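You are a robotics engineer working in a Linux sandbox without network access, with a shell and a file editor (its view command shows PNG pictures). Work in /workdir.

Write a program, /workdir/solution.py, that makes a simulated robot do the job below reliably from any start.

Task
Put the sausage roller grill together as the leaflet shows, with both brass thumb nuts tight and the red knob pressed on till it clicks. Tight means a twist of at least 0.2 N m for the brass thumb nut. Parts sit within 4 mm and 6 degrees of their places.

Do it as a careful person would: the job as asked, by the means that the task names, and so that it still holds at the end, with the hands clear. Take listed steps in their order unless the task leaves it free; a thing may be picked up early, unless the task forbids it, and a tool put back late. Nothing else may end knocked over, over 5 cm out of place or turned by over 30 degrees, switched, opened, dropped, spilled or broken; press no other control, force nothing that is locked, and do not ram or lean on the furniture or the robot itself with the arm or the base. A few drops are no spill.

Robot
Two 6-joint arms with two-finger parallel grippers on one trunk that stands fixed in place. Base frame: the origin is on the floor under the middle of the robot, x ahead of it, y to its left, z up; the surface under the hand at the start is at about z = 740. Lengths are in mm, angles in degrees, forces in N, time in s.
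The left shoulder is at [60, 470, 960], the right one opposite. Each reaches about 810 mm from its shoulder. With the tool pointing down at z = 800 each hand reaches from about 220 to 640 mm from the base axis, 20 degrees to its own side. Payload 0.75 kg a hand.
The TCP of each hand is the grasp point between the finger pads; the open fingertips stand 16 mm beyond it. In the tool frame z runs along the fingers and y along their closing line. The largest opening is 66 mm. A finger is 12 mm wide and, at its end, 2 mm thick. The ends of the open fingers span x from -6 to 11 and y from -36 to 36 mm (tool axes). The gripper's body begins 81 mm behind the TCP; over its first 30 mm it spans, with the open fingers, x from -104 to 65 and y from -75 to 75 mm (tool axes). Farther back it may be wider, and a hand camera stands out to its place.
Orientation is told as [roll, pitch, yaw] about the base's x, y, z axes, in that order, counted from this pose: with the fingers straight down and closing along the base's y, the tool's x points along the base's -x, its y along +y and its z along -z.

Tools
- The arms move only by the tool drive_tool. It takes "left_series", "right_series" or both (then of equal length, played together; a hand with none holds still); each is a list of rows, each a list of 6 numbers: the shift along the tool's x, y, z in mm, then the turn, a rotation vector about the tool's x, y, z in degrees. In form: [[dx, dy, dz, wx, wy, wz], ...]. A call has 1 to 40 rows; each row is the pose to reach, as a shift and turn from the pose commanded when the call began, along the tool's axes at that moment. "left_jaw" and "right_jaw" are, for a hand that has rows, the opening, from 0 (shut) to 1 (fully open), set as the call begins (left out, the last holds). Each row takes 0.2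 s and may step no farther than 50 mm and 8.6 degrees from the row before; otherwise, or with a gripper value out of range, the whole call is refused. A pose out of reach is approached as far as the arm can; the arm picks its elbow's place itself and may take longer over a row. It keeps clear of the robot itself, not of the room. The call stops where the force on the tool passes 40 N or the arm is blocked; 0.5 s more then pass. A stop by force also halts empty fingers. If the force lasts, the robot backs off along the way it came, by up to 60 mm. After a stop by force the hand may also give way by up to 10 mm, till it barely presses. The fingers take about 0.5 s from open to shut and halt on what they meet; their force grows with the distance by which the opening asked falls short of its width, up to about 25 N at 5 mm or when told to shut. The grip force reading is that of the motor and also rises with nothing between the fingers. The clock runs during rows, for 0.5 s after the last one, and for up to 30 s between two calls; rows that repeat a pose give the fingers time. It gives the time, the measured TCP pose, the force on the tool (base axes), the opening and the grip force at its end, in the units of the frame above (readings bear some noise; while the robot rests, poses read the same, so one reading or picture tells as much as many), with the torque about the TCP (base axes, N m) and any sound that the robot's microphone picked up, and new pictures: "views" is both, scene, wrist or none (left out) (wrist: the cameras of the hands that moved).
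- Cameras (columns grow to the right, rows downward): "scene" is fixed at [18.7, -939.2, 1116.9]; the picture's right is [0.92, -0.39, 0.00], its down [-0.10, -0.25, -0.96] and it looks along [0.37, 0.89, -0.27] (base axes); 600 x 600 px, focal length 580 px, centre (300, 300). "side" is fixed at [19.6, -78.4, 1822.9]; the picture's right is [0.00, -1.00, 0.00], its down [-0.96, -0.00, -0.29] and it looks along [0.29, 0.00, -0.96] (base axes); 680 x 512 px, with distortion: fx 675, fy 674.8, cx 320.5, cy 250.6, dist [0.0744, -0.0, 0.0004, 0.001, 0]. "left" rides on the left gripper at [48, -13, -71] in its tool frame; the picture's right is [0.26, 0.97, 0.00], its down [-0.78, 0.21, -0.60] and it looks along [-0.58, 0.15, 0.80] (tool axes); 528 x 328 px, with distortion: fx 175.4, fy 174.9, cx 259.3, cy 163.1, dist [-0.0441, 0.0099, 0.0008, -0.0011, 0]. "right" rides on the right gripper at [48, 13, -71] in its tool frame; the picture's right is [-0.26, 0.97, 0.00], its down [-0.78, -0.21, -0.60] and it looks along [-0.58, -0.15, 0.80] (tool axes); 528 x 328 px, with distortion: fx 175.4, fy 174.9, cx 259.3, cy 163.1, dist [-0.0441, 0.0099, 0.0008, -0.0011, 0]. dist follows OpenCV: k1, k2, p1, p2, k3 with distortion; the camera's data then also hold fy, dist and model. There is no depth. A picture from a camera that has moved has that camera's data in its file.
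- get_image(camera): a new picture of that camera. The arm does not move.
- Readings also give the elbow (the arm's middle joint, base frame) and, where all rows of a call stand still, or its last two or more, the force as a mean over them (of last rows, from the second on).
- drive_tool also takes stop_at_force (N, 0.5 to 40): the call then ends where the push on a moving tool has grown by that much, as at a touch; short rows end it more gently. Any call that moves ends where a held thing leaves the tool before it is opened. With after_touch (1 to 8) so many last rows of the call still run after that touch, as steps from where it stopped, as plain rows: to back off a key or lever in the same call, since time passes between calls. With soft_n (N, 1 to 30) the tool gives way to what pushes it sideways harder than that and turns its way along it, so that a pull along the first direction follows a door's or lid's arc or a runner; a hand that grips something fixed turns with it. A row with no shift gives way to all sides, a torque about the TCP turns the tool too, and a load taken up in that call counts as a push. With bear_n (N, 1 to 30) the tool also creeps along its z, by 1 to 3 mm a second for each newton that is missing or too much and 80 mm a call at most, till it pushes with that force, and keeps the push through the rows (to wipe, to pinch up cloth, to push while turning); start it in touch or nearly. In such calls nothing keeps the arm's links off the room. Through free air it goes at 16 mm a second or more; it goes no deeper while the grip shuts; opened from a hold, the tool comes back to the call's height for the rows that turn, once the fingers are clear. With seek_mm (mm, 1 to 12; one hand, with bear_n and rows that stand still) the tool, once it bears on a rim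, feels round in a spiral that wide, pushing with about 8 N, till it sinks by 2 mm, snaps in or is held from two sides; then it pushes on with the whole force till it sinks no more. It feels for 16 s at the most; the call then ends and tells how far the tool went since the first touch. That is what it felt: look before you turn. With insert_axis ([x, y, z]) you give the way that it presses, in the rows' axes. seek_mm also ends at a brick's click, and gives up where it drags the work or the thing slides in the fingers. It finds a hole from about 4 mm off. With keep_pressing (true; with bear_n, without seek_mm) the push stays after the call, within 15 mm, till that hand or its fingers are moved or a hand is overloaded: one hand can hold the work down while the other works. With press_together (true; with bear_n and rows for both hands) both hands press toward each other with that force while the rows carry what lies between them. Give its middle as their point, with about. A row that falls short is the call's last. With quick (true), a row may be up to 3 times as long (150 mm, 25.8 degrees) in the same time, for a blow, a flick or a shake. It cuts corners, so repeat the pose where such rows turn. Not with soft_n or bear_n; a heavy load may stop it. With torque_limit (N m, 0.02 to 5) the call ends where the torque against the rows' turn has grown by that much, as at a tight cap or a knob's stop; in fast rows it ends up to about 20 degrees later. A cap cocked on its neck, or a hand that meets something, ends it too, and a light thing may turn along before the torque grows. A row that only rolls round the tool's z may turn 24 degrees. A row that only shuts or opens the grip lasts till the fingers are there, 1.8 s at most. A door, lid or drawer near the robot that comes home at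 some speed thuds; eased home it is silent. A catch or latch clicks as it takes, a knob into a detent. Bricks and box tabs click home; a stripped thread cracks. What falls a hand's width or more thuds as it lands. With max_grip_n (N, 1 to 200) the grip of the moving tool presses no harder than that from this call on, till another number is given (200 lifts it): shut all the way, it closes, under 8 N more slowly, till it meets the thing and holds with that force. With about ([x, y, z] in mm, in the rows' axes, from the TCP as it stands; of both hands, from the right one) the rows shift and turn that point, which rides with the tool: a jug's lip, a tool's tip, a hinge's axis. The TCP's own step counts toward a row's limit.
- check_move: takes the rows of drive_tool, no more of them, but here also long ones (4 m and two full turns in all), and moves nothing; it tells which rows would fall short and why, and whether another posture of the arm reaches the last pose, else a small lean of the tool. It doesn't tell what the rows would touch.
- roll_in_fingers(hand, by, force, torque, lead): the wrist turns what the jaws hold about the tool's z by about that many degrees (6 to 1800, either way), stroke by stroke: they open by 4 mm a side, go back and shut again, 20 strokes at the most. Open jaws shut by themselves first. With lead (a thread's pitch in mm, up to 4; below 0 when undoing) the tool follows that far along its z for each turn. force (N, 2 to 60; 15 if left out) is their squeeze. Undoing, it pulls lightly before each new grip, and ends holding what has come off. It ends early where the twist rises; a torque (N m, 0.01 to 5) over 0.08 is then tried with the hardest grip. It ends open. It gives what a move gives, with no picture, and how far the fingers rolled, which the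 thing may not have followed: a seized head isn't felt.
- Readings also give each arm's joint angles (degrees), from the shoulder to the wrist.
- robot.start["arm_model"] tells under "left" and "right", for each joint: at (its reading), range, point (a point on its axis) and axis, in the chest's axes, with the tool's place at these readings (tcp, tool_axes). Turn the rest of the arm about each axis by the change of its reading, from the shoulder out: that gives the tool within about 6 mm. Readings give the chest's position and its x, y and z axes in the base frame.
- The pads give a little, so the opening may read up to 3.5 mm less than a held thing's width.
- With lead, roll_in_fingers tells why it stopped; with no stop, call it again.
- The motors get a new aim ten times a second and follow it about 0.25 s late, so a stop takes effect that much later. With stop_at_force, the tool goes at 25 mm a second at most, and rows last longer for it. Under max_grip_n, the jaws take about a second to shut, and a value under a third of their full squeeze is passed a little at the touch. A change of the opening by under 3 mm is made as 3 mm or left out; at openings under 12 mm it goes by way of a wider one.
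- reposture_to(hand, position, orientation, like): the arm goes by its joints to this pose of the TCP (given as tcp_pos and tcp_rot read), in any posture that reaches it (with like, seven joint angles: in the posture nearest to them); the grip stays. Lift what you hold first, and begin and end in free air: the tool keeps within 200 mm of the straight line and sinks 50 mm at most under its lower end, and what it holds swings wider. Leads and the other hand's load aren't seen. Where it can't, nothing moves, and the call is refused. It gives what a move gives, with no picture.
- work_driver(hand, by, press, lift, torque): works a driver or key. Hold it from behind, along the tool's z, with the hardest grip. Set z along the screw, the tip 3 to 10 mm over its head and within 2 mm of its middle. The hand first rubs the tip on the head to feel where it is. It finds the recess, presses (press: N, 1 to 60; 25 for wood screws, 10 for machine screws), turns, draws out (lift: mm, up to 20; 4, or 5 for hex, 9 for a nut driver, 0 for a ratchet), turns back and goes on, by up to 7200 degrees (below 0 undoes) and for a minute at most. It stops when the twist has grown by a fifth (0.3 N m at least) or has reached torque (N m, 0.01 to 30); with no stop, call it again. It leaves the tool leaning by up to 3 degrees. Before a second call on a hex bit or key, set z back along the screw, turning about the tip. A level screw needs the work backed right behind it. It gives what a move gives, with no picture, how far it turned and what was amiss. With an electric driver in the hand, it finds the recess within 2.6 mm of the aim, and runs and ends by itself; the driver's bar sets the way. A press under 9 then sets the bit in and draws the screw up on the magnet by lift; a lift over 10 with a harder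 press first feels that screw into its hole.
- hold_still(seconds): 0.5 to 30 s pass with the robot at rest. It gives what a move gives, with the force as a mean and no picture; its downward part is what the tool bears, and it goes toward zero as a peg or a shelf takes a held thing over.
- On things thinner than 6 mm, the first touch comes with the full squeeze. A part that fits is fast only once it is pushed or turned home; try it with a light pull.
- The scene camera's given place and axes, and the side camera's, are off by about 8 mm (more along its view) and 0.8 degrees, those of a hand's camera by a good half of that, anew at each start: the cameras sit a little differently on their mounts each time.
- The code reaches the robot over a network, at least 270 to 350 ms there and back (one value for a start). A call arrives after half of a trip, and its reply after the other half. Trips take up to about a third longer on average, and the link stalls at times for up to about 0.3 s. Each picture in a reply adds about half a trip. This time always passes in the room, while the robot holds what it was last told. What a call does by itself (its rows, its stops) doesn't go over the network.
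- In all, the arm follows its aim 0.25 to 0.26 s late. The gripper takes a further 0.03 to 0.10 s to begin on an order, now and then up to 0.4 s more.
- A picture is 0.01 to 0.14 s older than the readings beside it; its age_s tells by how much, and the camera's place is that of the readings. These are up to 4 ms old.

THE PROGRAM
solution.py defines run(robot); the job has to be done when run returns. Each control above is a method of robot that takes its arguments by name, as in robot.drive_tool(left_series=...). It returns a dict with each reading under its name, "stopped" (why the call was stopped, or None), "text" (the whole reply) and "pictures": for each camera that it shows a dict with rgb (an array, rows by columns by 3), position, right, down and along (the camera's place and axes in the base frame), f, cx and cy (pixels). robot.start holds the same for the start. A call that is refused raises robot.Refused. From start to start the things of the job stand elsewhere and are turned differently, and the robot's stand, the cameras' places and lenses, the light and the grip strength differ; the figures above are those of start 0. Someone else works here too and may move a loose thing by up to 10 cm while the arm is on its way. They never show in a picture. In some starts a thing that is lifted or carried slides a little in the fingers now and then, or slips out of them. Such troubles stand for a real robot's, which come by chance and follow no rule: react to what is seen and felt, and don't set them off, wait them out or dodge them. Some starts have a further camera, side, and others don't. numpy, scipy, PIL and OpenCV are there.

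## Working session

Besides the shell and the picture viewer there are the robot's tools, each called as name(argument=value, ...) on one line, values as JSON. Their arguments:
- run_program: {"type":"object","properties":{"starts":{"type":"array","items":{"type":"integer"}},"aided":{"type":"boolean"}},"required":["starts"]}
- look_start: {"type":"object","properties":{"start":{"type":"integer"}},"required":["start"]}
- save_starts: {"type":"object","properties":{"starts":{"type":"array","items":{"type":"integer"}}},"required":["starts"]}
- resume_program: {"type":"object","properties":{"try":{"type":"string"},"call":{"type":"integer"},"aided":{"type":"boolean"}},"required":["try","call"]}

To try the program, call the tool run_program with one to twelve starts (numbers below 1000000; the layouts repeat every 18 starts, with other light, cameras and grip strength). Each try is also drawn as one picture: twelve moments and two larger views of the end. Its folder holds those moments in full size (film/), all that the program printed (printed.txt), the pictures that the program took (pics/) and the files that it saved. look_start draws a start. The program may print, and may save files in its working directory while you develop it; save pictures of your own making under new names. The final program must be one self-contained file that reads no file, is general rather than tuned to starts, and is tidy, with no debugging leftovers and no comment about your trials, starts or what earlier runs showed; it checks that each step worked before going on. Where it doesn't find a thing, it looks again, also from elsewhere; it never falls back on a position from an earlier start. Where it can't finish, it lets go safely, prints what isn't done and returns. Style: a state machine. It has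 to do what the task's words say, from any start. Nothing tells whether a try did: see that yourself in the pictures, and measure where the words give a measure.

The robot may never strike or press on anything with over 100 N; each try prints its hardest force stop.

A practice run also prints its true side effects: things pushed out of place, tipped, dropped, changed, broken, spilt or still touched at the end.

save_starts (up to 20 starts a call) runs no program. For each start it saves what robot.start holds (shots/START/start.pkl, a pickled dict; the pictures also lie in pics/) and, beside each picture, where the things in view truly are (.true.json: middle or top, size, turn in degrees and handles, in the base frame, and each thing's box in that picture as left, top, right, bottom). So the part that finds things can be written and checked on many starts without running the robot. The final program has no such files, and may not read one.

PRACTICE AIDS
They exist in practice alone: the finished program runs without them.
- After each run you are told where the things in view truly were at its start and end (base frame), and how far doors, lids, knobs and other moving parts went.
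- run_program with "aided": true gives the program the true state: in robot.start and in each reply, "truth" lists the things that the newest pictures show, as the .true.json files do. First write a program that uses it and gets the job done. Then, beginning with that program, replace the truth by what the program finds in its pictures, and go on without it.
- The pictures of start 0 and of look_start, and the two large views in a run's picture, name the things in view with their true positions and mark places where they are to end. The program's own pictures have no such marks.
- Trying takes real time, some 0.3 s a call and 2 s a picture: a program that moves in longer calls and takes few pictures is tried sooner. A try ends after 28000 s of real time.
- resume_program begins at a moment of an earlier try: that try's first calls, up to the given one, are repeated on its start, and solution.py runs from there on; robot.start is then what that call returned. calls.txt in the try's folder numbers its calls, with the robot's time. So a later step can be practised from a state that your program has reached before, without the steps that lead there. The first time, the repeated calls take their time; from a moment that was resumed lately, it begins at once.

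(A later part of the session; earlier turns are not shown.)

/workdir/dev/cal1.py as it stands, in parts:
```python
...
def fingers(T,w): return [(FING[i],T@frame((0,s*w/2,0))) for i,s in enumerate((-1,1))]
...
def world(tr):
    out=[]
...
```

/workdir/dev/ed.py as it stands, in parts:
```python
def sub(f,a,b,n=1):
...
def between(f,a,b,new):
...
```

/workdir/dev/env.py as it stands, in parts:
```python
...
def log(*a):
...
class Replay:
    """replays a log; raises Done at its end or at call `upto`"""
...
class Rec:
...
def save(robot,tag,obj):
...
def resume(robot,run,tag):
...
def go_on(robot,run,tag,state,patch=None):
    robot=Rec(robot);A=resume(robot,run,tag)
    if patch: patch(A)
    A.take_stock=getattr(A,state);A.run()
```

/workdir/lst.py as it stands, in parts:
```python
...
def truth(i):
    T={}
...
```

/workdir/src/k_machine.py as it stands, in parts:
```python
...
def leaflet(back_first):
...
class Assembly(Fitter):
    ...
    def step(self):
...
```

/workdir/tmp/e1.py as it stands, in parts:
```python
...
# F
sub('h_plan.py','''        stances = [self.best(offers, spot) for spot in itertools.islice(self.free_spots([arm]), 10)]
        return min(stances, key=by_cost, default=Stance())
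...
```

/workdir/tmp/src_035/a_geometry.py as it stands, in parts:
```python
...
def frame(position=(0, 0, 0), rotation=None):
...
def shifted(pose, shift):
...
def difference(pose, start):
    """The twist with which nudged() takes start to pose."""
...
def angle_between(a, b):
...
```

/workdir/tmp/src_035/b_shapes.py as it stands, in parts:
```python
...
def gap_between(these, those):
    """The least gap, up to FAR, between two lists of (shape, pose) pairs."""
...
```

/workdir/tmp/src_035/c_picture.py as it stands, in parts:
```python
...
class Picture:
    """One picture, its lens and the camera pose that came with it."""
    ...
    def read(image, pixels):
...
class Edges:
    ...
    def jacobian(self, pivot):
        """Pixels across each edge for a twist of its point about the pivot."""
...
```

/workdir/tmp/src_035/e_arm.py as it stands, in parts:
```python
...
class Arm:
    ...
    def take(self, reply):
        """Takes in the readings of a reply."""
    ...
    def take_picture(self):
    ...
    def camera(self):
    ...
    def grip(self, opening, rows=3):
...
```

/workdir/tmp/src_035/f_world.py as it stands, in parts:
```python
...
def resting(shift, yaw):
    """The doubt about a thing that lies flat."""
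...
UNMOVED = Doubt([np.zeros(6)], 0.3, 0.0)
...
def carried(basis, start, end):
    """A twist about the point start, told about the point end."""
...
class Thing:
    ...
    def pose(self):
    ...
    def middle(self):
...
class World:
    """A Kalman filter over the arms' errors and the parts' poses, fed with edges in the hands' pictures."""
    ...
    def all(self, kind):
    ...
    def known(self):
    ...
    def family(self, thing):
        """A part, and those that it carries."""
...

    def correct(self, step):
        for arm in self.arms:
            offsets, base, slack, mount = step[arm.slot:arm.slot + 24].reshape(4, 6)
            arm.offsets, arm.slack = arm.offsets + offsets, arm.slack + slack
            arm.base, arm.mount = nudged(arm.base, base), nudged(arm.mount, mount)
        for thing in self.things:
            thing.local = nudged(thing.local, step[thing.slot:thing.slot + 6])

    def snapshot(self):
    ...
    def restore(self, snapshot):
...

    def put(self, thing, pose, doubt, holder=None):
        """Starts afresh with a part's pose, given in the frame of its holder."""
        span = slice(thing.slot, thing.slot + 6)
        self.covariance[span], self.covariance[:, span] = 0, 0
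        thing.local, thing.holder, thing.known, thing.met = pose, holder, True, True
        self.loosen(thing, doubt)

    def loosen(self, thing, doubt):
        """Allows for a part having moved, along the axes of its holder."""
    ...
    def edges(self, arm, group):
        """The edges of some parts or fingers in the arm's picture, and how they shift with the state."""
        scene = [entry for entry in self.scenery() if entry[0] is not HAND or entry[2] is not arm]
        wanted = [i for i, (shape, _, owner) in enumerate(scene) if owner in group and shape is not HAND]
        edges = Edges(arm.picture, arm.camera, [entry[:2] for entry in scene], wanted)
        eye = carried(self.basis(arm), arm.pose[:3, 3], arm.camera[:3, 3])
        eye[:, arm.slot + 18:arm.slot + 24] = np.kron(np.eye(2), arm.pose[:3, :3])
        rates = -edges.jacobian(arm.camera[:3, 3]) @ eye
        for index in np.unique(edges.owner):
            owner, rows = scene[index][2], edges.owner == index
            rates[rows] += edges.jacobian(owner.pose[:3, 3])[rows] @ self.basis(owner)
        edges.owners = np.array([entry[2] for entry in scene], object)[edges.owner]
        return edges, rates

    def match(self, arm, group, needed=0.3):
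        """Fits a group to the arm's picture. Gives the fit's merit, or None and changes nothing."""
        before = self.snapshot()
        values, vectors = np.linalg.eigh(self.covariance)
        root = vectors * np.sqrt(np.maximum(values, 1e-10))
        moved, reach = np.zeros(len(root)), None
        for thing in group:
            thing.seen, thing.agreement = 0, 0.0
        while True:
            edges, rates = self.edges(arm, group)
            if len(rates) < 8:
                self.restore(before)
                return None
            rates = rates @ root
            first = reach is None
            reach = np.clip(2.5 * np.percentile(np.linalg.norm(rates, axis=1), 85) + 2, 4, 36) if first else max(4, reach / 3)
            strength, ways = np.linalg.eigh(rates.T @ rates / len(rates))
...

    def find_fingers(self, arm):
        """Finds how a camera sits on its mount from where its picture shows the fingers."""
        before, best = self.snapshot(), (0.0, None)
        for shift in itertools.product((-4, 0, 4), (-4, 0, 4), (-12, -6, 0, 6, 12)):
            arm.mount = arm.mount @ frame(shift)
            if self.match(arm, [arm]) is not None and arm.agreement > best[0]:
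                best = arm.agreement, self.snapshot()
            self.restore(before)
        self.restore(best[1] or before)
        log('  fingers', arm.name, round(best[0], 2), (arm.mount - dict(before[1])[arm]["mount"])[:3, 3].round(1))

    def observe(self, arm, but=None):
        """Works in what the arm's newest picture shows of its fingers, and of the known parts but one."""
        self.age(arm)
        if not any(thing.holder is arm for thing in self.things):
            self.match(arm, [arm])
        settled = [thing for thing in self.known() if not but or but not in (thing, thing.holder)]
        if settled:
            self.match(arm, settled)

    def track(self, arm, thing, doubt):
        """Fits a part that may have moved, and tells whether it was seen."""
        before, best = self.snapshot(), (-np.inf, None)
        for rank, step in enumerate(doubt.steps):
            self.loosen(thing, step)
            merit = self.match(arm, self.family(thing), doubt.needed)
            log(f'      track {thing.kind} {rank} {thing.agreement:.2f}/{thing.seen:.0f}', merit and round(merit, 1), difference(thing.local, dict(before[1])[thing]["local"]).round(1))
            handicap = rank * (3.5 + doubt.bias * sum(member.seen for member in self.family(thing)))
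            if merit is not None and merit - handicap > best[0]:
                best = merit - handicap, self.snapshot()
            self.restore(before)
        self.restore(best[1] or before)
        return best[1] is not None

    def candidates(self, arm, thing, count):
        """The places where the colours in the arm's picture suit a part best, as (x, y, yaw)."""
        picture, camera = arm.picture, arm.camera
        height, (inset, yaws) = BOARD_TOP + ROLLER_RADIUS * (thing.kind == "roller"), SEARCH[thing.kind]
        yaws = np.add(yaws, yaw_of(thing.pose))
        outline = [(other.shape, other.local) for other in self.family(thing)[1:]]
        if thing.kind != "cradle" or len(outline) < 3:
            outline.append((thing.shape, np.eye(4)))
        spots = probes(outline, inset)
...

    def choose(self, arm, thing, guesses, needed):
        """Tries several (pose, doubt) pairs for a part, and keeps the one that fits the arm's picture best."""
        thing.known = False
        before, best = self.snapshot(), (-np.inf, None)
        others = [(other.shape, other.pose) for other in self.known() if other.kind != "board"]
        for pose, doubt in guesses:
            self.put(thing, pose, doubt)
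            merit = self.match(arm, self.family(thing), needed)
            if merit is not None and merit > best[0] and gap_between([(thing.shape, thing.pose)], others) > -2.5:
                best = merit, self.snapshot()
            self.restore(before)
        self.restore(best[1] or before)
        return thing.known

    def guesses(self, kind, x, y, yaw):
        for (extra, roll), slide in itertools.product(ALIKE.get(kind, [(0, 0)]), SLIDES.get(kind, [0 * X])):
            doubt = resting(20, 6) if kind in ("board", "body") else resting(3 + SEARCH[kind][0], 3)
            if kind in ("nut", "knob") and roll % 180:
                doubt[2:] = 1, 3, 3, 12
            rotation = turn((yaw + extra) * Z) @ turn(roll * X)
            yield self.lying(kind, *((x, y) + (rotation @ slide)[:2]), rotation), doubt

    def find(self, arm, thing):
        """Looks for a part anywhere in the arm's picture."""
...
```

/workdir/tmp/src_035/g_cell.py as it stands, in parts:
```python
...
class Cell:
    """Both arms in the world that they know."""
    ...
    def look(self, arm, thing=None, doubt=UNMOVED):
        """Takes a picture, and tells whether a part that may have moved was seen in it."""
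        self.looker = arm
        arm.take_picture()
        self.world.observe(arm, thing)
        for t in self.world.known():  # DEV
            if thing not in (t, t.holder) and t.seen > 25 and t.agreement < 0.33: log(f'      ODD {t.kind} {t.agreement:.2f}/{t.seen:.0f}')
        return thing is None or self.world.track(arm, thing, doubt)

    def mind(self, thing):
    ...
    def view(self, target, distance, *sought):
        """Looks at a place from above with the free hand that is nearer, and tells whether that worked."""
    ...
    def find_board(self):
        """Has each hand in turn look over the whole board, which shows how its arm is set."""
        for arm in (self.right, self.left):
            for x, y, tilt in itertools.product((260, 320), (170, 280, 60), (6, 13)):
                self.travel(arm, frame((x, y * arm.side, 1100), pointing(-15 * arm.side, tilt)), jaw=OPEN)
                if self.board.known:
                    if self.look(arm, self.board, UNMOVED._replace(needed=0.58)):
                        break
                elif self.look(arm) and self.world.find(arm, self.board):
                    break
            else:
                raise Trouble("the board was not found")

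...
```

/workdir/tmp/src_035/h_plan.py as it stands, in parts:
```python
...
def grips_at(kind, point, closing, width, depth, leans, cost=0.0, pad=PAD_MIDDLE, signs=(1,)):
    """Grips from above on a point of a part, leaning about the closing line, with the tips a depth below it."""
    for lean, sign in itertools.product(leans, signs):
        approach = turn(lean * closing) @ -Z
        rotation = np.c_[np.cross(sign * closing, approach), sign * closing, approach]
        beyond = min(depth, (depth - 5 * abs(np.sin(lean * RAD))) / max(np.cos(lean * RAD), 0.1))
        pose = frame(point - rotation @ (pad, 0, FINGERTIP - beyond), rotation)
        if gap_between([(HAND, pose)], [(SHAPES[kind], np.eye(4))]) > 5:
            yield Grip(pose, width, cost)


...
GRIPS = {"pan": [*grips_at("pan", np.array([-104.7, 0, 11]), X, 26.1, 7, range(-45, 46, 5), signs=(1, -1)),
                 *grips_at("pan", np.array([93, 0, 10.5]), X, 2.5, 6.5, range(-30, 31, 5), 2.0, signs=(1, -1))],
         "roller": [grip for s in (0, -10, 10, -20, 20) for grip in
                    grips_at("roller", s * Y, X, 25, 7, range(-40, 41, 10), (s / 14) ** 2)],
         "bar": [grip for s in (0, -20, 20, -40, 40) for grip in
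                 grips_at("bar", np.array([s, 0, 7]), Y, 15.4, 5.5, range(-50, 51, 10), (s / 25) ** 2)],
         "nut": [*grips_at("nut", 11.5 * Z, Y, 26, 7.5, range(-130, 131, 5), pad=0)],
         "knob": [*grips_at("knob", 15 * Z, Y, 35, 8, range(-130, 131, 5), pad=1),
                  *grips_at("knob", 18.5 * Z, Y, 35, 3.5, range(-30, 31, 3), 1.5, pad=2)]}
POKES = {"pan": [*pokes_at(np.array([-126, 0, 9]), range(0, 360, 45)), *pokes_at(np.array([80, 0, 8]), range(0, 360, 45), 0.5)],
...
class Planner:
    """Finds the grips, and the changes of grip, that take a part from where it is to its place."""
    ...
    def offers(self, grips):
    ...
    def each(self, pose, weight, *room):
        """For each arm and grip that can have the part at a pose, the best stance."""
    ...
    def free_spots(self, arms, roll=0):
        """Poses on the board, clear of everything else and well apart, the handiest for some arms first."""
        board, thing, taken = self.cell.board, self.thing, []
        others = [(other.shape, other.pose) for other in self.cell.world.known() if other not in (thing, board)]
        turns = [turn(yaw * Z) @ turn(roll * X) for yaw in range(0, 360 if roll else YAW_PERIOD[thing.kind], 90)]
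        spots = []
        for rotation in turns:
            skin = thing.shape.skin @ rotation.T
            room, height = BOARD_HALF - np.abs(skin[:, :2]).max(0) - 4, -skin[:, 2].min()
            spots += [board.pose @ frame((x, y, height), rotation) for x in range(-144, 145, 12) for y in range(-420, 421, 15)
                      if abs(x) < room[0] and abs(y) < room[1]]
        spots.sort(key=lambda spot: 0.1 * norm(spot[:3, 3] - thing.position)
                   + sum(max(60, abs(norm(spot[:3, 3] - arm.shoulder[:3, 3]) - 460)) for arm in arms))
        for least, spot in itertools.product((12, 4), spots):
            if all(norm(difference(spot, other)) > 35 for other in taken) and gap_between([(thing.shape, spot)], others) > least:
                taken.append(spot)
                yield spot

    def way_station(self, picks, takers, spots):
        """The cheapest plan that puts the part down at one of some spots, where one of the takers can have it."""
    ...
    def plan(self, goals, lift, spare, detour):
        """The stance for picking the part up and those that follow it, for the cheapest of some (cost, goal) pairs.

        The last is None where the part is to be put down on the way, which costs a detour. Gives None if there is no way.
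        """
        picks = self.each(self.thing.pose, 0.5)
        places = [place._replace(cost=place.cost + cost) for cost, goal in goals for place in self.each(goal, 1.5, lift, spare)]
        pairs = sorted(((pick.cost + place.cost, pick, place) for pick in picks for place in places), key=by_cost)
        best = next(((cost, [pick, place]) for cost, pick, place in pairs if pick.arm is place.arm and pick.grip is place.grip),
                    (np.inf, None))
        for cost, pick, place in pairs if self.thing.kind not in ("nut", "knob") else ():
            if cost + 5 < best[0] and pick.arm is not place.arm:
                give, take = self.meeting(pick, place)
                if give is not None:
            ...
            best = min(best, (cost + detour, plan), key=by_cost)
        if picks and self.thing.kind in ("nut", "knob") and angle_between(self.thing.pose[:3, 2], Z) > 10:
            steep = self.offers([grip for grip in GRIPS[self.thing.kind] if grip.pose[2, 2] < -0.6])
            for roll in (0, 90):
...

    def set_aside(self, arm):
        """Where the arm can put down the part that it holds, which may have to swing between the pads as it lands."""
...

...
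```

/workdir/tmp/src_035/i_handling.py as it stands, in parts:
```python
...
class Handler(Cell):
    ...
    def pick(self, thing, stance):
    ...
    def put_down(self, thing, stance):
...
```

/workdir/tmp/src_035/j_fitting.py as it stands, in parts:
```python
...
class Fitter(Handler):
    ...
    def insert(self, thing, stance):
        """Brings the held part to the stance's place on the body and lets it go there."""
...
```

```bash
cd /workdir/dev; cat ed.py
python - <<'E'
from ed import *
f='/workdir/src/f_world.py'
sub(f,'''    def put(self, thing, pose, doubt, holder=None):''','''    def keep_best(self, trials):
        """Runs some trials that give a merit or None, each from the same state, and keeps the best. Tells whether there was one."""
        before, best = self.snapshot(), (-np.inf, None)
        for merit in trials:
            if merit is not None and merit > best[0]:
                best = merit, self.snapshot()
            self.restore(before)
        self.restore(best[1] or before)
        return best[1] is not None

    def put(self, thing, pose, doubt, holder=None):''')
sub(f,'''    def correct(self, step):''','''    def camera_basis(self, arm):
        basis = carried(self.basis(arm), arm.pose[:3, 3], arm.camera[:3, 3])
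        basis[:, arm.slot + 18:arm.slot + 24] = np.kron(np.eye(2), arm.pose[:3, :3])
        return basis

    def correct(self, step):''')
sub(f,'''        eye = carried(self.basis(arm), arm.pose[:3, 3], arm.camera[:3, 3])
        eye[:, arm.slot + 18:arm.slot + 24] = np.kron(np.eye(2), arm.pose[:3, :3])
        rates = -edges.jacobian(arm.camera[:3, 3]) @ eye
''','''        rates = -edges.jacobian(arm.camera[:3, 3]) @ self.camera_basis(arm)
''')
sub(f,'''    def match(self, arm, group, needed=0.3):
        """Fits a group to the arm's picture. Gives the fit's merit, or None and changes nothing."""''','''    def match(self, arm, group, needed=0.3, aside=None):
        """Fits a group to the arm's picture, maybe beginning some way aside. Gives the merit, or None and changes nothing."""''')
sub(f,'''        for thing in group:
            thing.seen, thing.agreement = 0, 0.0
''','''        if aside is not None:
            apart = self.basis(group[0]) - carried(self.camera_basis(arm), arm.camera[:3, 3], group[0].position)
            moved = np.linalg.pinv(apart[:2] @ root) @ aside[:2]
            self.correct(root @ moved)
        for thing in group:
            thing.seen, thing.agreement = 0, 0.0
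''')
s=open(f).read()
a=s.index('    def find_fingers');b=s.index('    def observe')
s=s[:a]+'''    def find_fingers(self, arm):
        """Finds how a camera sits on its mount from where its picture shows the fingers."""
        def trial(shift):
            arm.mount = arm.mount @ frame(shift)
            return None if self.match(arm, [arm]) is None else arm.agreement

        self.keep_best(map(trial, itertools.product((-4, 0, 4), (-4, 0, 4), (-12, -6, 0, 6, 12))))
        log('  fingers', arm.name, round(arm.agreement, 2))

'''+s[b:]
a=s.index('    def track');b=s.index('    def candidates')
s=s[:a]+'''    def track(self, arm, thing, doubt):
        """Fits a part that may have moved, and tells whether it was seen."""
        def trial(rank):
            self.loosen(thing, doubt.steps[rank])
            old = thing.local  # DEV
            merit = self.match(arm, self.family(thing), doubt.needed)
            log(f'      track {thing.kind} {rank} {thing.agreement:.2f}/{thing.seen:.0f}', merit and round(merit, 1), difference(thing.local, old).round(1))
            return merit and merit - rank * (3.5 + doubt.bias * sum(member.seen for member in self.family(thing)))

        return self.keep_best(map(trial, range(len(doubt.steps))))

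'''+s[b:]
a=s.index('    def choose');b=s.index('    def guesses')
s=s[:a]+'''    def choose(self, arm, thing, guesses, needed):
        """Tries several (pose, doubt) pairs for a part, and keeps the one that fits the arm's picture best."""
        def trial(pose, doubt):
            self.put(thing, pose, doubt)
            merit = self.match(arm, self.family(thing), needed)
            return merit if merit is None or gap_between([(thing.shape, thing.pose)], others) > -2.5 else None

        thing.known = False
        others = [(other.shape, other.pose) for other in self.known() if other.kind != "board"]
        return self.keep_best(itertools.starmap(trial, guesses))

'''+s[b:]
s=s.rstrip('\n')+'''

    def find_board(self, arm):
        """Fits the board from several places along its length, since its long edges fit anywhere."""
        (board,), before = self.all("board"), self.snapshot()
        if not board.known:
            if not self.find(arm, board):
                return False
            found = board.pose
            self.restore(before)
            self.put(board, found, resting(150, 20))
        return self.keep_best(self.match(arm, [board], 0.58, along * board.pose[:3, 1]) for along in range(-100, 101, 25))
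'''
open(f,'w').write(s)
g='/workdir/src/g_cell.py'
sub(g,'''                if self.board.known:
                    if self.look(arm, self.board, UNMOVED._replace(needed=0.58)):
                        break
                elif self.look(arm) and self.world.find(arm, self.board):
                    break
''','''                arm.take_picture()
                self.world.observe(arm, self.board)
                if self.world.find_board(arm):
                    self.looker = arm
                    break
''')
E
cat > t53.py <<'E'
# board registration on recorded surveys
from env import *
import env, json
env.save=lambda *a:None;env.log=lambda *a:None
from lst import truth
for run in sys.argv[1:]:
    n=int(run.split('start')[1]);T=[t for t in truth(n%18) if 'board' in t['name']][0]['centre']
    R=Replay(run,12);R.n=0;C=Cell(R);out=[];t0=time.time()
    of=World.find_board
    def fb(s,arm):
        r=of(s,arm);b=C.board;out.append(f"{arm.name[0]} {int(r)} {b.agreement:.2f}/{b.seen:.0f} {(b.position-T)[:2].round()} sd {np.sqrt(np.diag(s.covariance))[48:50].round()}");return r
    World.find_board=fb
    try: C.find_board()
    except Done: out.append('DONE')
    World.find_board=of
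    print(run,*out,f'{time.time()-t0:.0f}s',sep=' | ')
E
export OMP_NUM_THREADS=1 OPENBLAS_NUM_THREADS=1; python t53.py $(cd ../runs; ls -d 035_* | head -6) > ../tmp/o1 & python t53.py $(cd ../runs; ls -d 035_* | tail -6) > ../tmp/o2; wait; cat ../tmp/o1 ../tmp/o2
```

```text
def sub(f,a,b,n=1):
    p='/workdir/src/'+f;s=open(p).read();assert s.count(a)>=1,(f,a);assert n==0 or s.count(a)==n,(f,a,s.count(a));open(p,'w').write(s.replace(a,b))
def between(f,a,b,new):
    p='/workdir/src/'+f;s=open(p).read();assert s.count(a)==1,(f,a,s.count(a));i=s.index(a);j=s.index(b,i+len(a)) if b else len(s);open(p,'w').write(s[:i]+new+s[j:])Traceback (most recent call last):
  File "<stdin>", line 3, in <module>
  File "/workdir/dev/ed.py", line 2, in sub
    p='/workdir/src/'+f;s=open(p).read();assert s.count(a)>=1,(f,a);assert n==0 or s.count(a)==n,(f,a,s.count(a));open(p,'w').write(s.replace(a,b))
                          ~~~~^^^
FileNotFoundError: [Errno 2] No such file or directory: '/workdir/src//workdir/src/f_world.py'
Traceback (most recent call last):
  File "/workdir/dev/t53.py", line 9, in <module>
    of=World.find_board
       ^^^^^^^^^^^^^^^^
AttributeError: type object 'World' has no attribute 'find_board'
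Traceback (most recent call last):
  File "/workdir/dev/t53.py", line 9, in <module>
    of=World.find_board
       ^^^^^^^^^^^^^^^^
AttributeError: type object 'World' has no attribute 'find_board'
```

```bash
cd /workdir/dev; cp -r ../src ../tmp/src_ctx9_start; python - <<'E'
from ed import *
f='f_world.py'
sub(f,'''    def put(self, thing, pose, doubt, holder=None):''','''    def keep_best(self, trials):
        """Runs some trials that give a merit or None, each from the same state, and keeps the best. Tells whether there was one."""
        before, best = self.snapshot(), (-np.inf, None)
        for merit in trials:
            if merit is not None and merit > best[0]:
                best = merit, self.snapshot()
            self.restore(before)
        self.restore(best[1] or before)
        return best[1] is not None

    def put(self, thing, pose, doubt, holder=None):''')
sub(f,'''    def correct(self, step):''','''    def camera_basis(self, arm):
        basis = carried(self.basis(arm), arm.pose[:3, 3], arm.camera[:3, 3])
        basis[:, arm.slot + 18:arm.slot + 24] = np.kron(np.eye(2), arm.pose[:3, :3])
        return basis

    def correct(self, step):''')
sub(f,'''        eye = carried(self.basis(arm), arm.pose[:3, 3], arm.camera[:3, 3])
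        eye[:, arm.slot + 18:arm.slot + 24] = np.kron(np.eye(2), arm.pose[:3, :3])
        rates = -edges.jacobian(arm.camera[:3, 3]) @ eye
''','''        rates = -edges.jacobian(arm.camera[:3, 3]) @ self.camera_basis(arm)
''')
sub(f,'''    def match(self, arm, group, needed=0.3):
        """Fits a group to the arm's picture. Gives the fit's merit, or None and changes nothing."""''','''    def match(self, arm, group, needed=0.3, aside=None):
        """Fits a group to the arm's picture, maybe beginning some way aside. Gives the merit, or None and changes nothing."""''')
sub(f,'''        for thing in group:
            thing.seen, thing.agreement = 0, 0.0
''','''        if aside is not None:
            apart = self.basis(group[0]) - carried(self.camera_basis(arm), arm.camera[:3, 3], group[0].position)
            moved = np.linalg.pinv(apart[:2] @ root) @ aside[:2]
            self.correct(root @ moved)
        for thing in group:
            thing.seen, thing.agreement = 0, 0.0
''')
between(f,'    def find_fingers','    def observe','''    def find_fingers(self, arm):
        """Finds how a camera sits on its mount from where its picture shows the fingers."""
        def trial(shift):
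            arm.mount = arm.mount @ frame(shift)
            return None if self.match(arm, [arm]) is None else arm.agreement

        self.keep_best(map(trial, itertools.product((-4, 0, 4), (-4, 0, 4), (-12, -6, 0, 6, 12))))
        log('  fingers', arm.name, round(arm.agreement, 2))

''')
between(f,'    def track','    def candidates','''    def track(self, arm, thing, doubt):
        """Fits a part that may have moved, and tells whether it was seen."""
        def trial(rank):
            self.loosen(thing, doubt.steps[rank])
            old = thing.local  # DEV
            merit = self.match(arm, self.family(thing), doubt.needed)
            log(f'      track {thing.kind} {rank} {thing.agreement:.2f}/{thing.seen:.0f}', merit and round(merit, 1), difference(thing.local, old).round(1))
            return merit and merit - rank * (3.5 + doubt.bias * sum(member.seen for member in self.family(thing)))

        return self.keep_best(map(trial, range(len(doubt.steps))))

''')
between(f,'    def choose','    def guesses','''    def choose(self, arm, thing, guesses, needed):
        """Tries several (pose, doubt) pairs for a part, and keeps the one that fits the arm's picture best."""
        def trial(pose, doubt):
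            self.put(thing, pose, doubt)
            merit = self.match(arm, self.family(thing), needed)
            return merit if merit is None or gap_between([(thing.shape, thing.pose)], others) > -2.5 else None

        thing.known = False
        others = [(other.shape, other.pose) for other in self.known() if other.kind != "board"]
        return self.keep_best(itertools.starmap(trial, guesses))

''')
p='/workdir/src/'+f;s=open(p).read()
open(p,'w').write(s.rstrip('\n')+'''

    def find_board(self, arm):
        """Fits the board from several places along its length, since its long edges fit anywhere."""
        (board,), before = self.all("board"), self.snapshot()
        if not board.known:
            if not self.find(arm, board):
                return False
            found = board.pose
            self.restore(before)
            self.put(board, found, resting(150, 20))
        return self.keep_best(self.match(arm, [board], 0.58, along * board.pose[:3, 1]) for along in range(-100, 101, 25))
''')
sub('g_cell.py','''                if self.board.known:
                    if self.look(arm, self.board, UNMOVED._replace(needed=0.58)):
                        break
                elif self.look(arm) and self.world.find(arm, self.board):
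                    break
''','''                arm.take_picture()
                self.world.observe(arm, self.board)
                if self.world.find_board(arm):
                    self.looker = arm
                    break
''')
E
export OMP_NUM_THREADS=1 OPENBLAS_NUM_THREADS=1; python t53.py $(cd ../runs; ls -d 035_* | head -6) > ../tmp/o1 & python t53.py $(cd ../runs; ls -d 035_* | tail -6) > ../tmp/o2; wait; cat ../tmp/o1 ../tmp/o2
```

```text
035_start72 | r 1 0.76/313 [ 0. -9.] sd [14. 17.] | l 1 0.78/250 [ -4. -11.] sd [ 8. 10.] | 1s
035_start74 | r 1 0.71/212 [-9. 30.] sd [14. 28.] | l 1 0.77/155 [2. 4.] sd [ 8. 15.] | 1s
035_start75 | r 1 0.70/228 [-8.  4.] sd [15. 25.] | l 1 0.71/177 [-5. -2.] sd [ 9. 13.] | 1s
035_start76 | r 1 0.67/285 [-22.  43.] sd [17. 27.] | l 1 0.74/226 [-14.  10.] sd [10. 15.] | 1s
035_start79 | r 1 0.70/178 [-1. 13.] sd [15. 28.] | l 1 0.61/171 [7. 6.] sd [ 8. 14.] | 1s
035_start80 | r 1 0.69/203 [-0.  2.] sd [13. 24.] | DONE | 1s
035_start82 | r 1 0.72/188 [4. 2.] sd [13. 31.] | l 1 0.67/157 [ 6. -2.] sd [ 8. 13.] | 1s
035_start83 | r 1 0.72/188 [ 0. -1.] sd [13. 26.] | l 1 0.73/166 [ 0. -8.] sd [ 8. 13.] | 1s
035_start84 | r 1 0.76/307 [-6. 12.] sd [14. 23.] | l 1 0.79/242 [-3. -2.] sd [ 8. 11.] | 2s
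035_start86 | r 1 0.73/204 [ 2. -7.] sd [12. 22.] | DONE | 1s
035_start88 | r 1 0.63/174 [-8. 50.] sd [15. 37.] | DONE | 1s
035_start89 | r 1 0.73/220 [-4. 12.] sd [20. 18.] | l 1 0.70/280 [-2.  3.] sd [ 8. 13.] | 1s
```

```bash
cd /workdir/dev; cat > t53.py <<'E'
# board registration on recorded surveys
from env import *
import env, json
env.save=lambda *a:None;env.log=lambda *a:None
from lst import truth
for run in sys.argv[1:]:
    n=int(run.split('start')[1]);T=[t for t in truth(n%18) if 'board' in t['name']][0]['centre']
    try: R=Replay(run,12)
    except Exception: continue
    if R.start['t']>0: continue
    R.n=0;C=Cell(R);out=[];W=C.world;done=set()
    for name,k,r in R.L[1:12]:
        if name=='drive_tool':
            for a in C.arms: a.take(r)
        elif name=='get_image' and len(done)<2:
            arm=getattr(C,k['camera'])
            if arm in done: continue
            arm.picture=Picture(r['pictures'][arm.name]);W.observe(arm,C.board);ok=W.find_board(arm);b=C.board
            out.append(f"{arm.name[0]} {int(ok)} {b.agreement:.2f}/{b.seen:.0f} {(b.position-T)[:2].round()} sd {np.sqrt(np.diag(W.covariance))[48:50].round()}")
            if ok: done.add(arm)
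    print(run,*out,sep=' | ')
E
export OMP_NUM_THREADS=1 OPENBLAS_NUM_THREADS=1; python t53.py 035_start{80,86,88} $(cd ../runs; ls -d 031_* 024_*) > ../tmp/o1 2>&1 & python t53.py $(cd ../runs; ls -d 033_* 026_* 034_*) > ../tmp/o2 2>&1; wait; cat ../tmp/o1 ../tmp/o2
```

```text
035_start80 | r 1 0.69/203 [-0.  2.] sd [13. 24.] | l 1 0.72/157 [-2. -4.] sd [ 9. 15.]
035_start86 | r 1 0.73/204 [ 2. -7.] sd [12. 22.] | l 1 0.69/164 [ -1. -18.] sd [ 8. 12.]
035_start88 | r 1 0.63/174 [-8. 50.] sd [15. 37.] | l 1 0.71/154 [ 5. 14.] sd [10. 17.]
024_start18 | r 1 0.76/306 [-1. -5.] sd [14. 19.] | l 1 0.81/252 [ -5. -12.] sd [ 8. 11.]
024_start29 | r 1 0.73/200 [-0.  1.] sd [13. 25.] | l 1 0.68/159 [ 2. -8.] sd [ 8. 15.]
024_start45 | r 1 0.68/160 [ 8. -3.] sd [16. 24.] | l 1 0.66/172 [ 3. -4.] sd [ 8. 15.]
024_start46 | r 1 0.70/184 [2. 7.] sd [13. 31.] | l 1 0.60/105 [5. 6.] sd [ 8. 15.]
031_start21 | r 1 0.72/190 [-0.  5.] sd [15. 25.] | l 1 0.73/163 [-2. -0.] sd [ 8. 17.]
031_start36 | r 1 0.76/302 [-0. -6.] sd [14. 19.] | l 1 0.80/248 [-2. -2.] sd [ 8. 12.]
031_start49 | r 1 0.72/295 [-16.  26.] sd [14. 25.] | l 1 0.79/205 [-10.  -3.] sd [ 8. 15.]
031_start50 | r 1 0.73/198 [ 2. -7.] sd [12. 23.] | l 1 0.70/171 [-1. -5.] sd [ 8. 12.]
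031_start52 | r 1 0.65/178 [-9. 42.] sd [14. 36.] | l 1 0.71/160 [ 4. -6.] sd [10. 13.]
031_start53 | r 1 0.74/217 [-3. 12.] sd [20. 17.] | l 1 0.71/208 [4. 3.] sd [ 8. 12.]
031_start63 | r 1 0.68/166 [ 5. -0.] sd [17. 23.] | l 1 0.66/178 [-0. -4.] sd [ 8. 14.]
031_start64 | r 1 0.72/200 [4. 2.] sd [12. 28.] | l 1 0.60/108 [5. 5.] sd [ 8. 14.]
026_start20 | r 1 0.70/242 [-13.  34.] sd [15. 27.] | l 1 0.77/156 [0. 4.] sd [ 9. 15.]
026_start21 | r 1 0.71/193 [-1.  4.] sd [15. 25.] | l 1 0.74/164 [-2. -4.] sd [ 8. 14.]
026_start25 | r 1 0.71/180 [-1.  9.] sd [15. 29.] | l 1 0.68/164 [6. 5.] sd [ 9. 14.]
026_start34 | r 1 0.66/176 [-8. 45.] sd [14. 33.] | l 1 0.72/150 [ 3. 12.] sd [ 9. 17.]
026_start36 | r 1 0.76/303 [-1. -6.] sd [14. 19.] | l 1 0.81/248 [-2. -1.] sd [ 8. 13.]
026_start47 | r 1 0.73/202 [ 1. -3.] sd [13. 24.] | l 1 0.69/194 [ 0. -9.] sd [ 8. 14.]
026_start63 | r 1 0.68/167 [ 4. -1.] sd [17. 23.] | l 1 0.66/178 [-1. -3.] sd [ 8. 14.]
026_start64 | r 1 0.72/202 [5. 2.] sd [12. 27.] | l 1 0.61/102 [6. 4.] sd [ 8. 14.]
033_start20 | r 1 0.71/281 [-19.  38.] sd [15. 27.] | l 1 0.78/156 [-2.  3.] sd [ 9. 15.]
033_start21 | r 1 0.72/190 [-1.  4.] sd [15. 25.] | l 1 0.74/162 [-2. -0.] sd [ 9. 16.]
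033_start34 | r 1 0.66/177 [-8. 41.] sd [14. 33.] | l 1 0.72/150 [ 2. 10.] sd [ 9. 17.]
033_start50 | r 1 0.73/198 [ 1. -6.] sd [12. 23.] | l 1 0.69/170 [-1. -5.] sd [ 8. 12.]
033_start63 | r 1 0.68/167 [ 5. -1.] sd [17. 23.] | l 1 0.66/178 [-1. -3.] sd [ 8. 14.]
033_start64 | r 1 0.72/202 [5. 2.] sd [12. 28.] | l 1 0.60/103 [6. 5.] sd [ 8. 14.]
034_start18 | r 1 0.76/306 [-1. -4.] sd [14. 19.] | l 1 0.81/252 [ -5. -11.] sd [ 8. 11.]
034_start21 | r 1 0.72/192 [-1.  4.] sd [15. 25.] | l 1 0.73/164 [-2. -1.] sd [ 8. 17.]
034_start34 | r 1 0.66/178 [-8. 42.] sd [14. 34.] | l 1 0.71/149 [ 3. 11.] sd [ 9. 17.]
034_start50 | r 1 0.73/198 [ 2. -6.] sd [12. 23.] | l 1 0.70/170 [-1. -5.] sd [ 8. 12.]
034_start63 | r 1 0.67/167 [ 5. -2.] sd [17. 24.] | l 1 0.67/178 [-0. -3.] sd [ 8. 14.]
034_start64 | r 1 0.72/200 [5. 3.] sd [12. 28.] | l 1 0.60/107 [6. 4.] sd [ 8. 15.]
```

```bash
cd /workdir; sed -n '84,162p' src/d_parts.py; sed -n 1,129p src/b_shapes.py | grep -n "def \|class \|^[A-Z]" 
```

```text
def roller_shape():
    shape = Shape()
    shape.rod(-74 * Y, 74 * Y, ROLLER_RADIUS, STEEL)
    for end in (-Y, Y):
        shape.rod(74 * end, 78 * end, 10.5, STEEL, (False, True))
        shape.rod(78 * end, 94 * end, PIN_RADIUS, STEEL, (False, True))
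    return shape.finish()


def bar_shape():
    shape = Shape()
    shape.prism(rectangle((100, 7.7)), BAR_HEIGHT * Z, BLACK)
    for x in (-STUD_X, STUD_X):
        shape.ring(np.array([x, 0, BAR_HEIGHT]), Z, 3.7, INK, 20)
    return shape.finish()


def nut_shape():
    shape = Shape()
    shape.rod(NUT_BOSS * Z, NUT_HEIGHT * Z, NUT_RADIUS, BRASS)
    shape.rod(0 * Z, NUT_BOSS * Z, 7, BRASS, (True, False))
    shape.ring(NUT_HEIGHT * Z, Z, 2.6, INK, 16)
    return shape.finish()


def knob_shape():
    shape = Shape()
    shape.rod(0 * Z, KNOB_HEIGHT * Z, KNOB_RADIUS, RED)
    return shape.finish()


def cradle_shape():
    shape = Shape()
    for rail in ((80.4, 90.5), (-90.5, -80.4)):
        shape.box((-135, 135), rail, (0, 17.2), WOOD)
        for x, side in itertools.product(1 + 58 * np.arange(-2, 3), (-1, 1)):
            shape.box(sorted((x + 3.5 * side, x + 13 * side)), rail, (17.2, 24.1), WOOD)
    for x in (-87.2, 87.2):
        shape.box((x - 8, x + 8), (-80.4, 80.4), (0, 4.6), WOOD)
    return shape.finish()


def finger_shape(side):
    """One finger in tool axes, with its pad at y = 0."""
    shape, mirror = Shape(), np.array([1, side, 1])
    far_tip, near_tip, back_tip = mirror * [(-1, 0, FINGERTIP), (8.6, 0, FINGERTIP), (8.6, 2, FINGERTIP)]
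    far_root, back_root = mirror * [(-26.1, 6.8, -55), (16.9, 20.2, -25)]
    rest = mirror * [(-1, 2, FINGERTIP), (17, 4, -25), (-26.1, 33.5, -55), (20, 6.8, -45), (20, 29, -45)]
    shape.solid([far_tip, near_tip, back_tip, far_root, back_root, *rest], BLACK)
    profile = ((20, -38), (27, -45), (31, -52), (31, -62), (-28, -58), (-28, -80), (22, -80))
    shape.solid(mirror * [(x, y, z) for x, z in profile for y in (6, 28)], BLACK)
    for a, b in ((far_tip, near_tip), (far_tip, far_root), (back_tip, back_root)):
        shape.line(a, b, step=0.8)
    return shape.finish()


def hand_shape():
    """The gripper's body and the housings on either side of it, in tool axes."""
    shape = Shape()
    shape.box((-30, 30), (-75, 75), (-115, -81), BLACK)
    shape.box((-104, 30), (-30, 30), (-200, -81), BLACK)
    shape.box((30, 65), (-35, 35), (-115, -75), BLACK)
    return shape.finish()


def room_shape():
    """The table, and the room behind the board where the leaflet leans, in the board's frame."""
    shape, table = Shape(), TABLE_TOP - BOARD_TOP
    shape.box((-600, 600), (-900, 900), (table - 100, table), NOTHING)
    shape.prism([(180, -330, table), (420, -330, table), (420, -330, 260), (290, -330, 260)], 660 * Y, NOTHING)
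    return shape.finish()


SHAPES = {"board": board_shape(), "body": body_shape(), "pan": pan_shape(), "roller": roller_shape(),
          "bar": bar_shape(), "nut": nut_shape(), "knob": knob_shape(), "cradle": cradle_shape()}
SEATS = [frame((1 + 58 * k, 0, CRADLE_HEIGHT)) for k in range(-2, 3)]
FINGERS, HAND, ROOM = (finger_shape(-1), finger_shape(1)), hand_shape(), room_shape()
HAND_CORNERS = HAND.skin[ConvexHull(HAND.skin).vertices]
5:NOTHING, STEEL, BLUE, BLACK, BRASS, RED, WOOD, INK = range(8)
6:COLOURS = np.array([[140, 140, 140], [150, 150, 150], [70, 112, 160], [42, 42, 44], [170, 130, 35],
8:BORDER, DARK_LINE = 0, 1
9:FAR = 30.0
12:class Shape:
15:    def __init__(self):
18:    def solid(self, corners, material):
28:    def line(self, a, b, kind=BORDER, inside=NOTHING, step=1.5):
34:    def loop(self, corners, inside=NOTHING):
38:    def ring(self, centre, axis, radius, inside=NOTHING, count=32):
44:    def prism(self, base, shift, material, edges=True):
53:    def box(self, xs, ys, zs, material, edges=True):
57:    def rod(self, a, b, radius, material, rings=(True, True)):
66:    def finish(self):
76:    def gap(self, points):
83:    def gap_to_box(self, point):
86:    def outline(self, eye):
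103:    def cast(self, eye, rays):
122:def gap_between(these, those):
```

```bash
cd /workdir; sed -n '18,100p' src/b_shapes.py
```

```text
    def solid(self, corners, material):
        corners = np.asarray(corners, float)
        hull = ConvexHull(corners)
        planes = np.unique(hull.equations.round(7), axis=0)
        for a, b in {tuple(sorted(pair)) for face in hull.simplices for pair in itertools.combinations(face, 2)}:
            self.skin.append(np.linspace(corners[a], corners[b], min(int(norm(corners[b] - corners[a]) / 5), 40) + 2))
        middle = (corners.min(0) + corners.max(0)) / 2
        self.skin.append(corners.mean(0)[None])
        self.solids.append((planes, material, middle, np.linalg.norm(corners - middle, axis=1).max()))

    def line(self, a, b, kind=BORDER, inside=NOTHING, step=1.5):
        a, b = np.asarray(a, float), np.asarray(b, float)
        count = max(1, int(norm(b - a) / step + 0.37))
        share = (np.arange(count)[:, None] + 0.5) / count
        self.curves.append((a + share * (b - a), np.tile((b - a) / count, (count, 1)), kind, inside))

    def loop(self, corners, inside=NOTHING):
        for a, b in zip(corners, np.roll(corners, -1, axis=0)):
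            self.line(a, b, inside=inside)

    def ring(self, centre, axis, radius, inside=NOTHING, count=32):
        u, v = across(axis)
        angle = np.arange(count)[:, None] * 2 * np.pi / count
        along = (v * np.cos(angle) - u * np.sin(angle)) * radius * 2 * np.pi / count
        self.curves.append((centre + radius * (u * np.cos(angle) + v * np.sin(angle)), along, BORDER, inside))

    def prism(self, base, shift, material, edges=True):
        base = np.asarray(base, float)
        self.solid(np.r_[base, base + shift], material)
        if edges:
            self.loop(base)
            self.loop(base + shift)
            for corner in base:
                self.line(corner, corner + shift)

    def box(self, xs, ys, zs, material, edges=True):
        base = [(xs[0], ys[0], zs[0]), (xs[1], ys[0], zs[0]), (xs[1], ys[1], zs[0]), (xs[0], ys[1], zs[0])]
        self.prism(base, (zs[1] - zs[0]) * Z, material, edges)

    def rod(self, a, b, radius, material, rings=(True, True)):
        a, b = np.asarray(a, float), np.asarray(b, float)
        u, v = across(b - a)
        angle = np.arange(16)[:, None] * np.pi / 8
        self.prism(a + radius * (u * np.cos(angle) + v * np.sin(angle)), b - a, material, edges=False)
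        self.rods.append((a, b, radius))
        for end in itertools.compress((a, b), rings):
            self.ring(end, b - a, radius, count=48 if radius > 10 else 16)

    def finish(self):
        self.points = np.concatenate([c[0] for c in self.curves])
        self.steps = np.concatenate([c[1] for c in self.curves])
        self.kinds = np.concatenate([np.full(len(c[0]), c[2]) for c in self.curves])
        self.insides = np.concatenate([np.full(len(c[0]), c[3]) for c in self.curves])
        skin = np.concatenate(self.skin)
        self.skin = skin[np.unique((skin / 2).round(), axis=0, return_index=True)[1]]
        self.low, self.high = skin.min(0), skin.max(0)
        return self

    def gap(self, points):
        """How near the nearest of the points comes, up to FAR; below zero where one lies inside."""
        points = points[((points > self.low - FAR) & (points < self.high + FAR)).all(1)]
        if not len(points):
            return FAR
        return min(FAR, *((points @ planes[:, :3].T + planes[:, 3]).max(1).min() for planes, *_ in self.solids))

    def gap_to_box(self, point):
        return norm(point - np.clip(point, self.low, self.high))

    def outline(self, eye):
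        """Points on all edges as seen from the eye, their steps, kinds and the colour to their left."""
        points, steps = [self.points], [self.steps]
        for a, b, radius in self.rods:
            axis = unit(b - a)
            toward = eye - a - axis * ((eye - a) @ axis)
            near = min(radius / max(norm(toward), 1e-6), 1.0)
            count = max(1, int(norm(b - a) / 1.5 + 0.37))
            share = (np.arange(count)[:, None] + 0.5) / count
            for side in (-1, 1):
                out = near * unit(toward) + side * np.sqrt(1 - near ** 2) * np.cross(axis, unit(toward))
                points.append(a + share * (b - a) + radius * out)
                steps.append(np.tile((b - a) / count, (count, 1)))
        points, steps = np.concatenate(points), np.concatenate(steps)
        more = np.zeros(len(points) - len(self.points), int)
```

```bash
cd /workdir/dev; python - <<'E'
from ed import *
f='h_plan.py'
sub(f,'''/ max(np.cos(lean * RAD), 0.1))''','''/ max(abs(np.cos(lean * RAD)), 0.1))''')
sub(f,'''range(-130, 131, 5), pad=0)],''','''range(-130, 131, 5), pad=0),
                 *grips_at("nut", 11.5 * Z, Y, 26, 4, range(130, 231, 5), 1.0)],''')
sub(f,'''                  *grips_at("knob", 18.5 * Z,''','''                  *grips_at("knob", 11 * Z, Y, 35, 8, range(125, 236, 5), 1.0),
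                  *grips_at("knob", 18.5 * Z,''')
between(f,'''        if picks and self.thing.kind in ("nut", "knob") and angle''','''    def set_aside''','''        if picks and not best[1] and self.thing.kind in ("nut", "knob") and angle_between(self.thing.pose[:3, 2], Z) > 10:
            return self.righting(picks)
        return best[1]

    def righting(self, picks):
        """A plan that lays a fallen part down a step nearer to upright, or else where there is room to tip it."""
        for roll, least, most in ((0, 0, 53), (90, 0, 53), (180, 124, 146)):
            takers = self.offers([grip for grip in GRIPS[self.thing.kind] if least <= angle_between(grip.pose[:3, 2], -Z) < most])
            plan = self.way_station(picks, takers, itertools.islice(self.free_spots([picks[0].arm], roll), 16))[1]
            if plan:
                return plan
        return None

''')
sub(f,'''            room, height = BOARD_HALF - np.abs(skin[:, :2]).max(0) - 4, -skin[:, 2].min()''',
'''            room, height = BOARD_HALF - np.abs(skin[:, :2]).max(0) - border, -skin[:, 2].min()''')
sub(f,'''        spots = []
        for rotation in turns:''','''        spots, border = [], 25 if roll == 90 or thing.kind == "roller" else 4
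        for rotation in turns:''')
E
cat > t52.py <<'E'
from env import *
class R: pass
r=R();r.Refused=KeyError
A=resume(r,'035_start80','nut2')
n=[t for t in A.world.all('nut') if t not in A.fitted][0]
fit=FITS['nut']
for i in range(4):
    t0=time.time()
    goals = [(cost, A.body.pose @ shifted(A.step.seat, shift)) for cost, shift in A.step.releases]
    plan=Planner(A,n).plan(goals,fit.lift,fit.spare,3+8*i)
    print(n.middle.round(),round(angle_between(n.pose[:3,2],Z)),plan and [(s.arm.name[0], round(angle_between((s.place @ s.grip.pose)[:3, 2], -Z)), round(angle_between(s.grip.pose[:3,2],-Z)),s.place[:3,3].round()) for s in plan if s],round(time.time()-t0,1))
    if not plan or plan[-1]: break
    n.local=plan[1].place
E
export OMP_NUM_THREADS=1 OPENBLAS_NUM_THREADS=1; python t52.py
```

```text
[ 264. -125.  748.] 180 [('l', 50, 130, array([ 264., -125.,  756.])), ('l', 40, 130, array([349., 208., 764.]))] 14.2
[341. 208. 764.] 90 [('l', 40, 50, array([349., 208., 764.])), ('l', 50, 50, array([378.,  11., 878.]))] 1.2
```

```bash
cd /workdir; cat > dev/exp9.py <<'E'
from env import *
def tip(A,thing,roll):
    P=Planner(A,thing);picks=P.each(thing.pose,.5)
    plan=P.way_station(picks,P.offers(GRIPS[thing.kind])[::3],itertools.islice(P.free_spots([picks[0].arm],roll),10))[1]
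    log('TIP',roll,[(s.arm.name[0], round(angle_between((s.place @ s.grip.pose)[:3, 2], -Z))) for s in plan if s])
    A.pick(thing,plan[0]);A.put_down(thing,plan[1])
def views(A,thing):
    for d in (300,190,130):
        A.view(thing.middle,d);log('VIEW',A.left.robot.n,thing.middle.round(),thing.pose[:3,2].round(2))
def knobflip(A):
    oc=A.choose
    def choose():
        if A.steps and A.step.kind=='knob' and not getattr(A,'flipped',0):
            del A.choose
            A.flipped=1;(k,)=A.world.all('knob');save(A.left.robot,'preknob',A)
            views(A,k)
            tip(A,k,90);views(A,k);save(A.left.robot,'side',A)
            tip(A,k,180);views(A,k);save(A.left.robot,'over',A)
        return oc()
    def sv(robot,tag,obj,s=env.save):
        c=obj.__dict__.pop('choose',None);t=obj.__dict__.pop('take_stock',None);s(robot,tag,obj)
        if c: obj.choose=c
    env.save=sv;A.choose=choose
import env
E
cat > solution.py <<'E'
import sys;sys.path.insert(0,'/workdir/dev')
from env import *
import exp9,env
def run(robot):
    robot=Rec(robot);A=resume(robot,'035_start80','nut2');A.steps=A.steps[:1]
    A.take_stock=A.fetch;A.inspect=A.withdraw;A.run()
    del A.take_stock,A.inspect
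    A.steps=list(leaflet(True))[-1:];(k,)=A.world.all('knob');save(robot,'preknob',A)
    exp9.views(A,k)
    exp9.tip(A,k,90);exp9.views(A,k);save(robot,'side',A)
    exp9.tip(A,k,180);exp9.views(A,k);save(robot,'over',A)
    A.take_stock=A.choose;A.run()
E
```

```text
(no output)
```

resume_program(try="035_start80", call=360)

```text
start 80: the program ran to its end; ended at 1435 s after 238 calls; force stops 0; side effects: none; picture: runs/037_start80/film.png
truly, at the start (base frame, mm): roller grill body middle [468.0, -99.0, 818.0], turned -90.0 degrees; grease pan middle [497.0, -333.0, 762.0], turned -90.0 degrees; steel roller middle [341.0, 176.0, 774.0], turned -90.0 degrees; steel roller middle [399.0, 176.0, 774.0], turned -90.0 degrees; steel roller middle [457.0, 176.0, 774.0], turned -90.0 degrees; steel roller middle [515.0, 177.0, 774.0], turned -90.0 degrees; steel roller middle [573.0, 177.0, 774.0], turned -90.0 degrees; black keeper bar middle [500.0, -450.0, 757.0], turned -90.0 degrees; black keeper bar middle [500.0, -500.0, 757.0], turned -90.0 degrees; brass thumb nut middle [305.0, -124.0, 760.0], turned -12.0 degrees; brass thumb nut middle [349.0, -380.0, 760.0], turned 51.0 degrees; red heat knob middle [325.0, -507.0, 763.0], turned 36.0 degrees; blue prep board middle [458.0, -99.0, 746.0], turned -90.0 degrees; roller cradle middle [457.0, 176.0, 764.0], turned -90.0 degrees
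truly, at the end (base frame, mm): roller grill body middle [468.0, -99.0, 818.0], turned -90.0 degrees; grease pan middle [455.0, -66.0, 808.0], turned -90.0 degrees; steel roller middle [436.0, -68.0, 836.0], turned 90.0 degrees; steel roller middle [468.0, -66.0, 836.0], turned -90.0 degrees; steel roller middle [501.0, -65.0, 836.0], turned -90.0 degrees; steel roller middle [535.0, -66.0, 836.0], turned -90.0 degrees; steel roller middle [403.0, -66.0, 836.0], turned -90.0 degrees; black keeper bar middle [468.0, -151.0, 865.0], turned -90.0 degrees; black keeper bar middle [469.0, 19.0, 865.0], turned 90.0 degrees; brass thumb nut middle [378.0, 18.0, 879.0], turned 155.0 degrees; brass thumb nut middle [379.0, -152.0, 879.0], turned 97.0 degrees; red heat knob middle [424.0, -194.0, 826.0], turned 66.0 degrees; roller cradle middle [458.0, 179.0, 764.0], turned -90.0 degrees; blue prep board middle [458.0, -99.0, 746.0], turned -90.0 degrees
Trouble in fetch: the nut has been moved
Done: nut 2
The grill is put together.
Done: the knob
The grill is put together.
```

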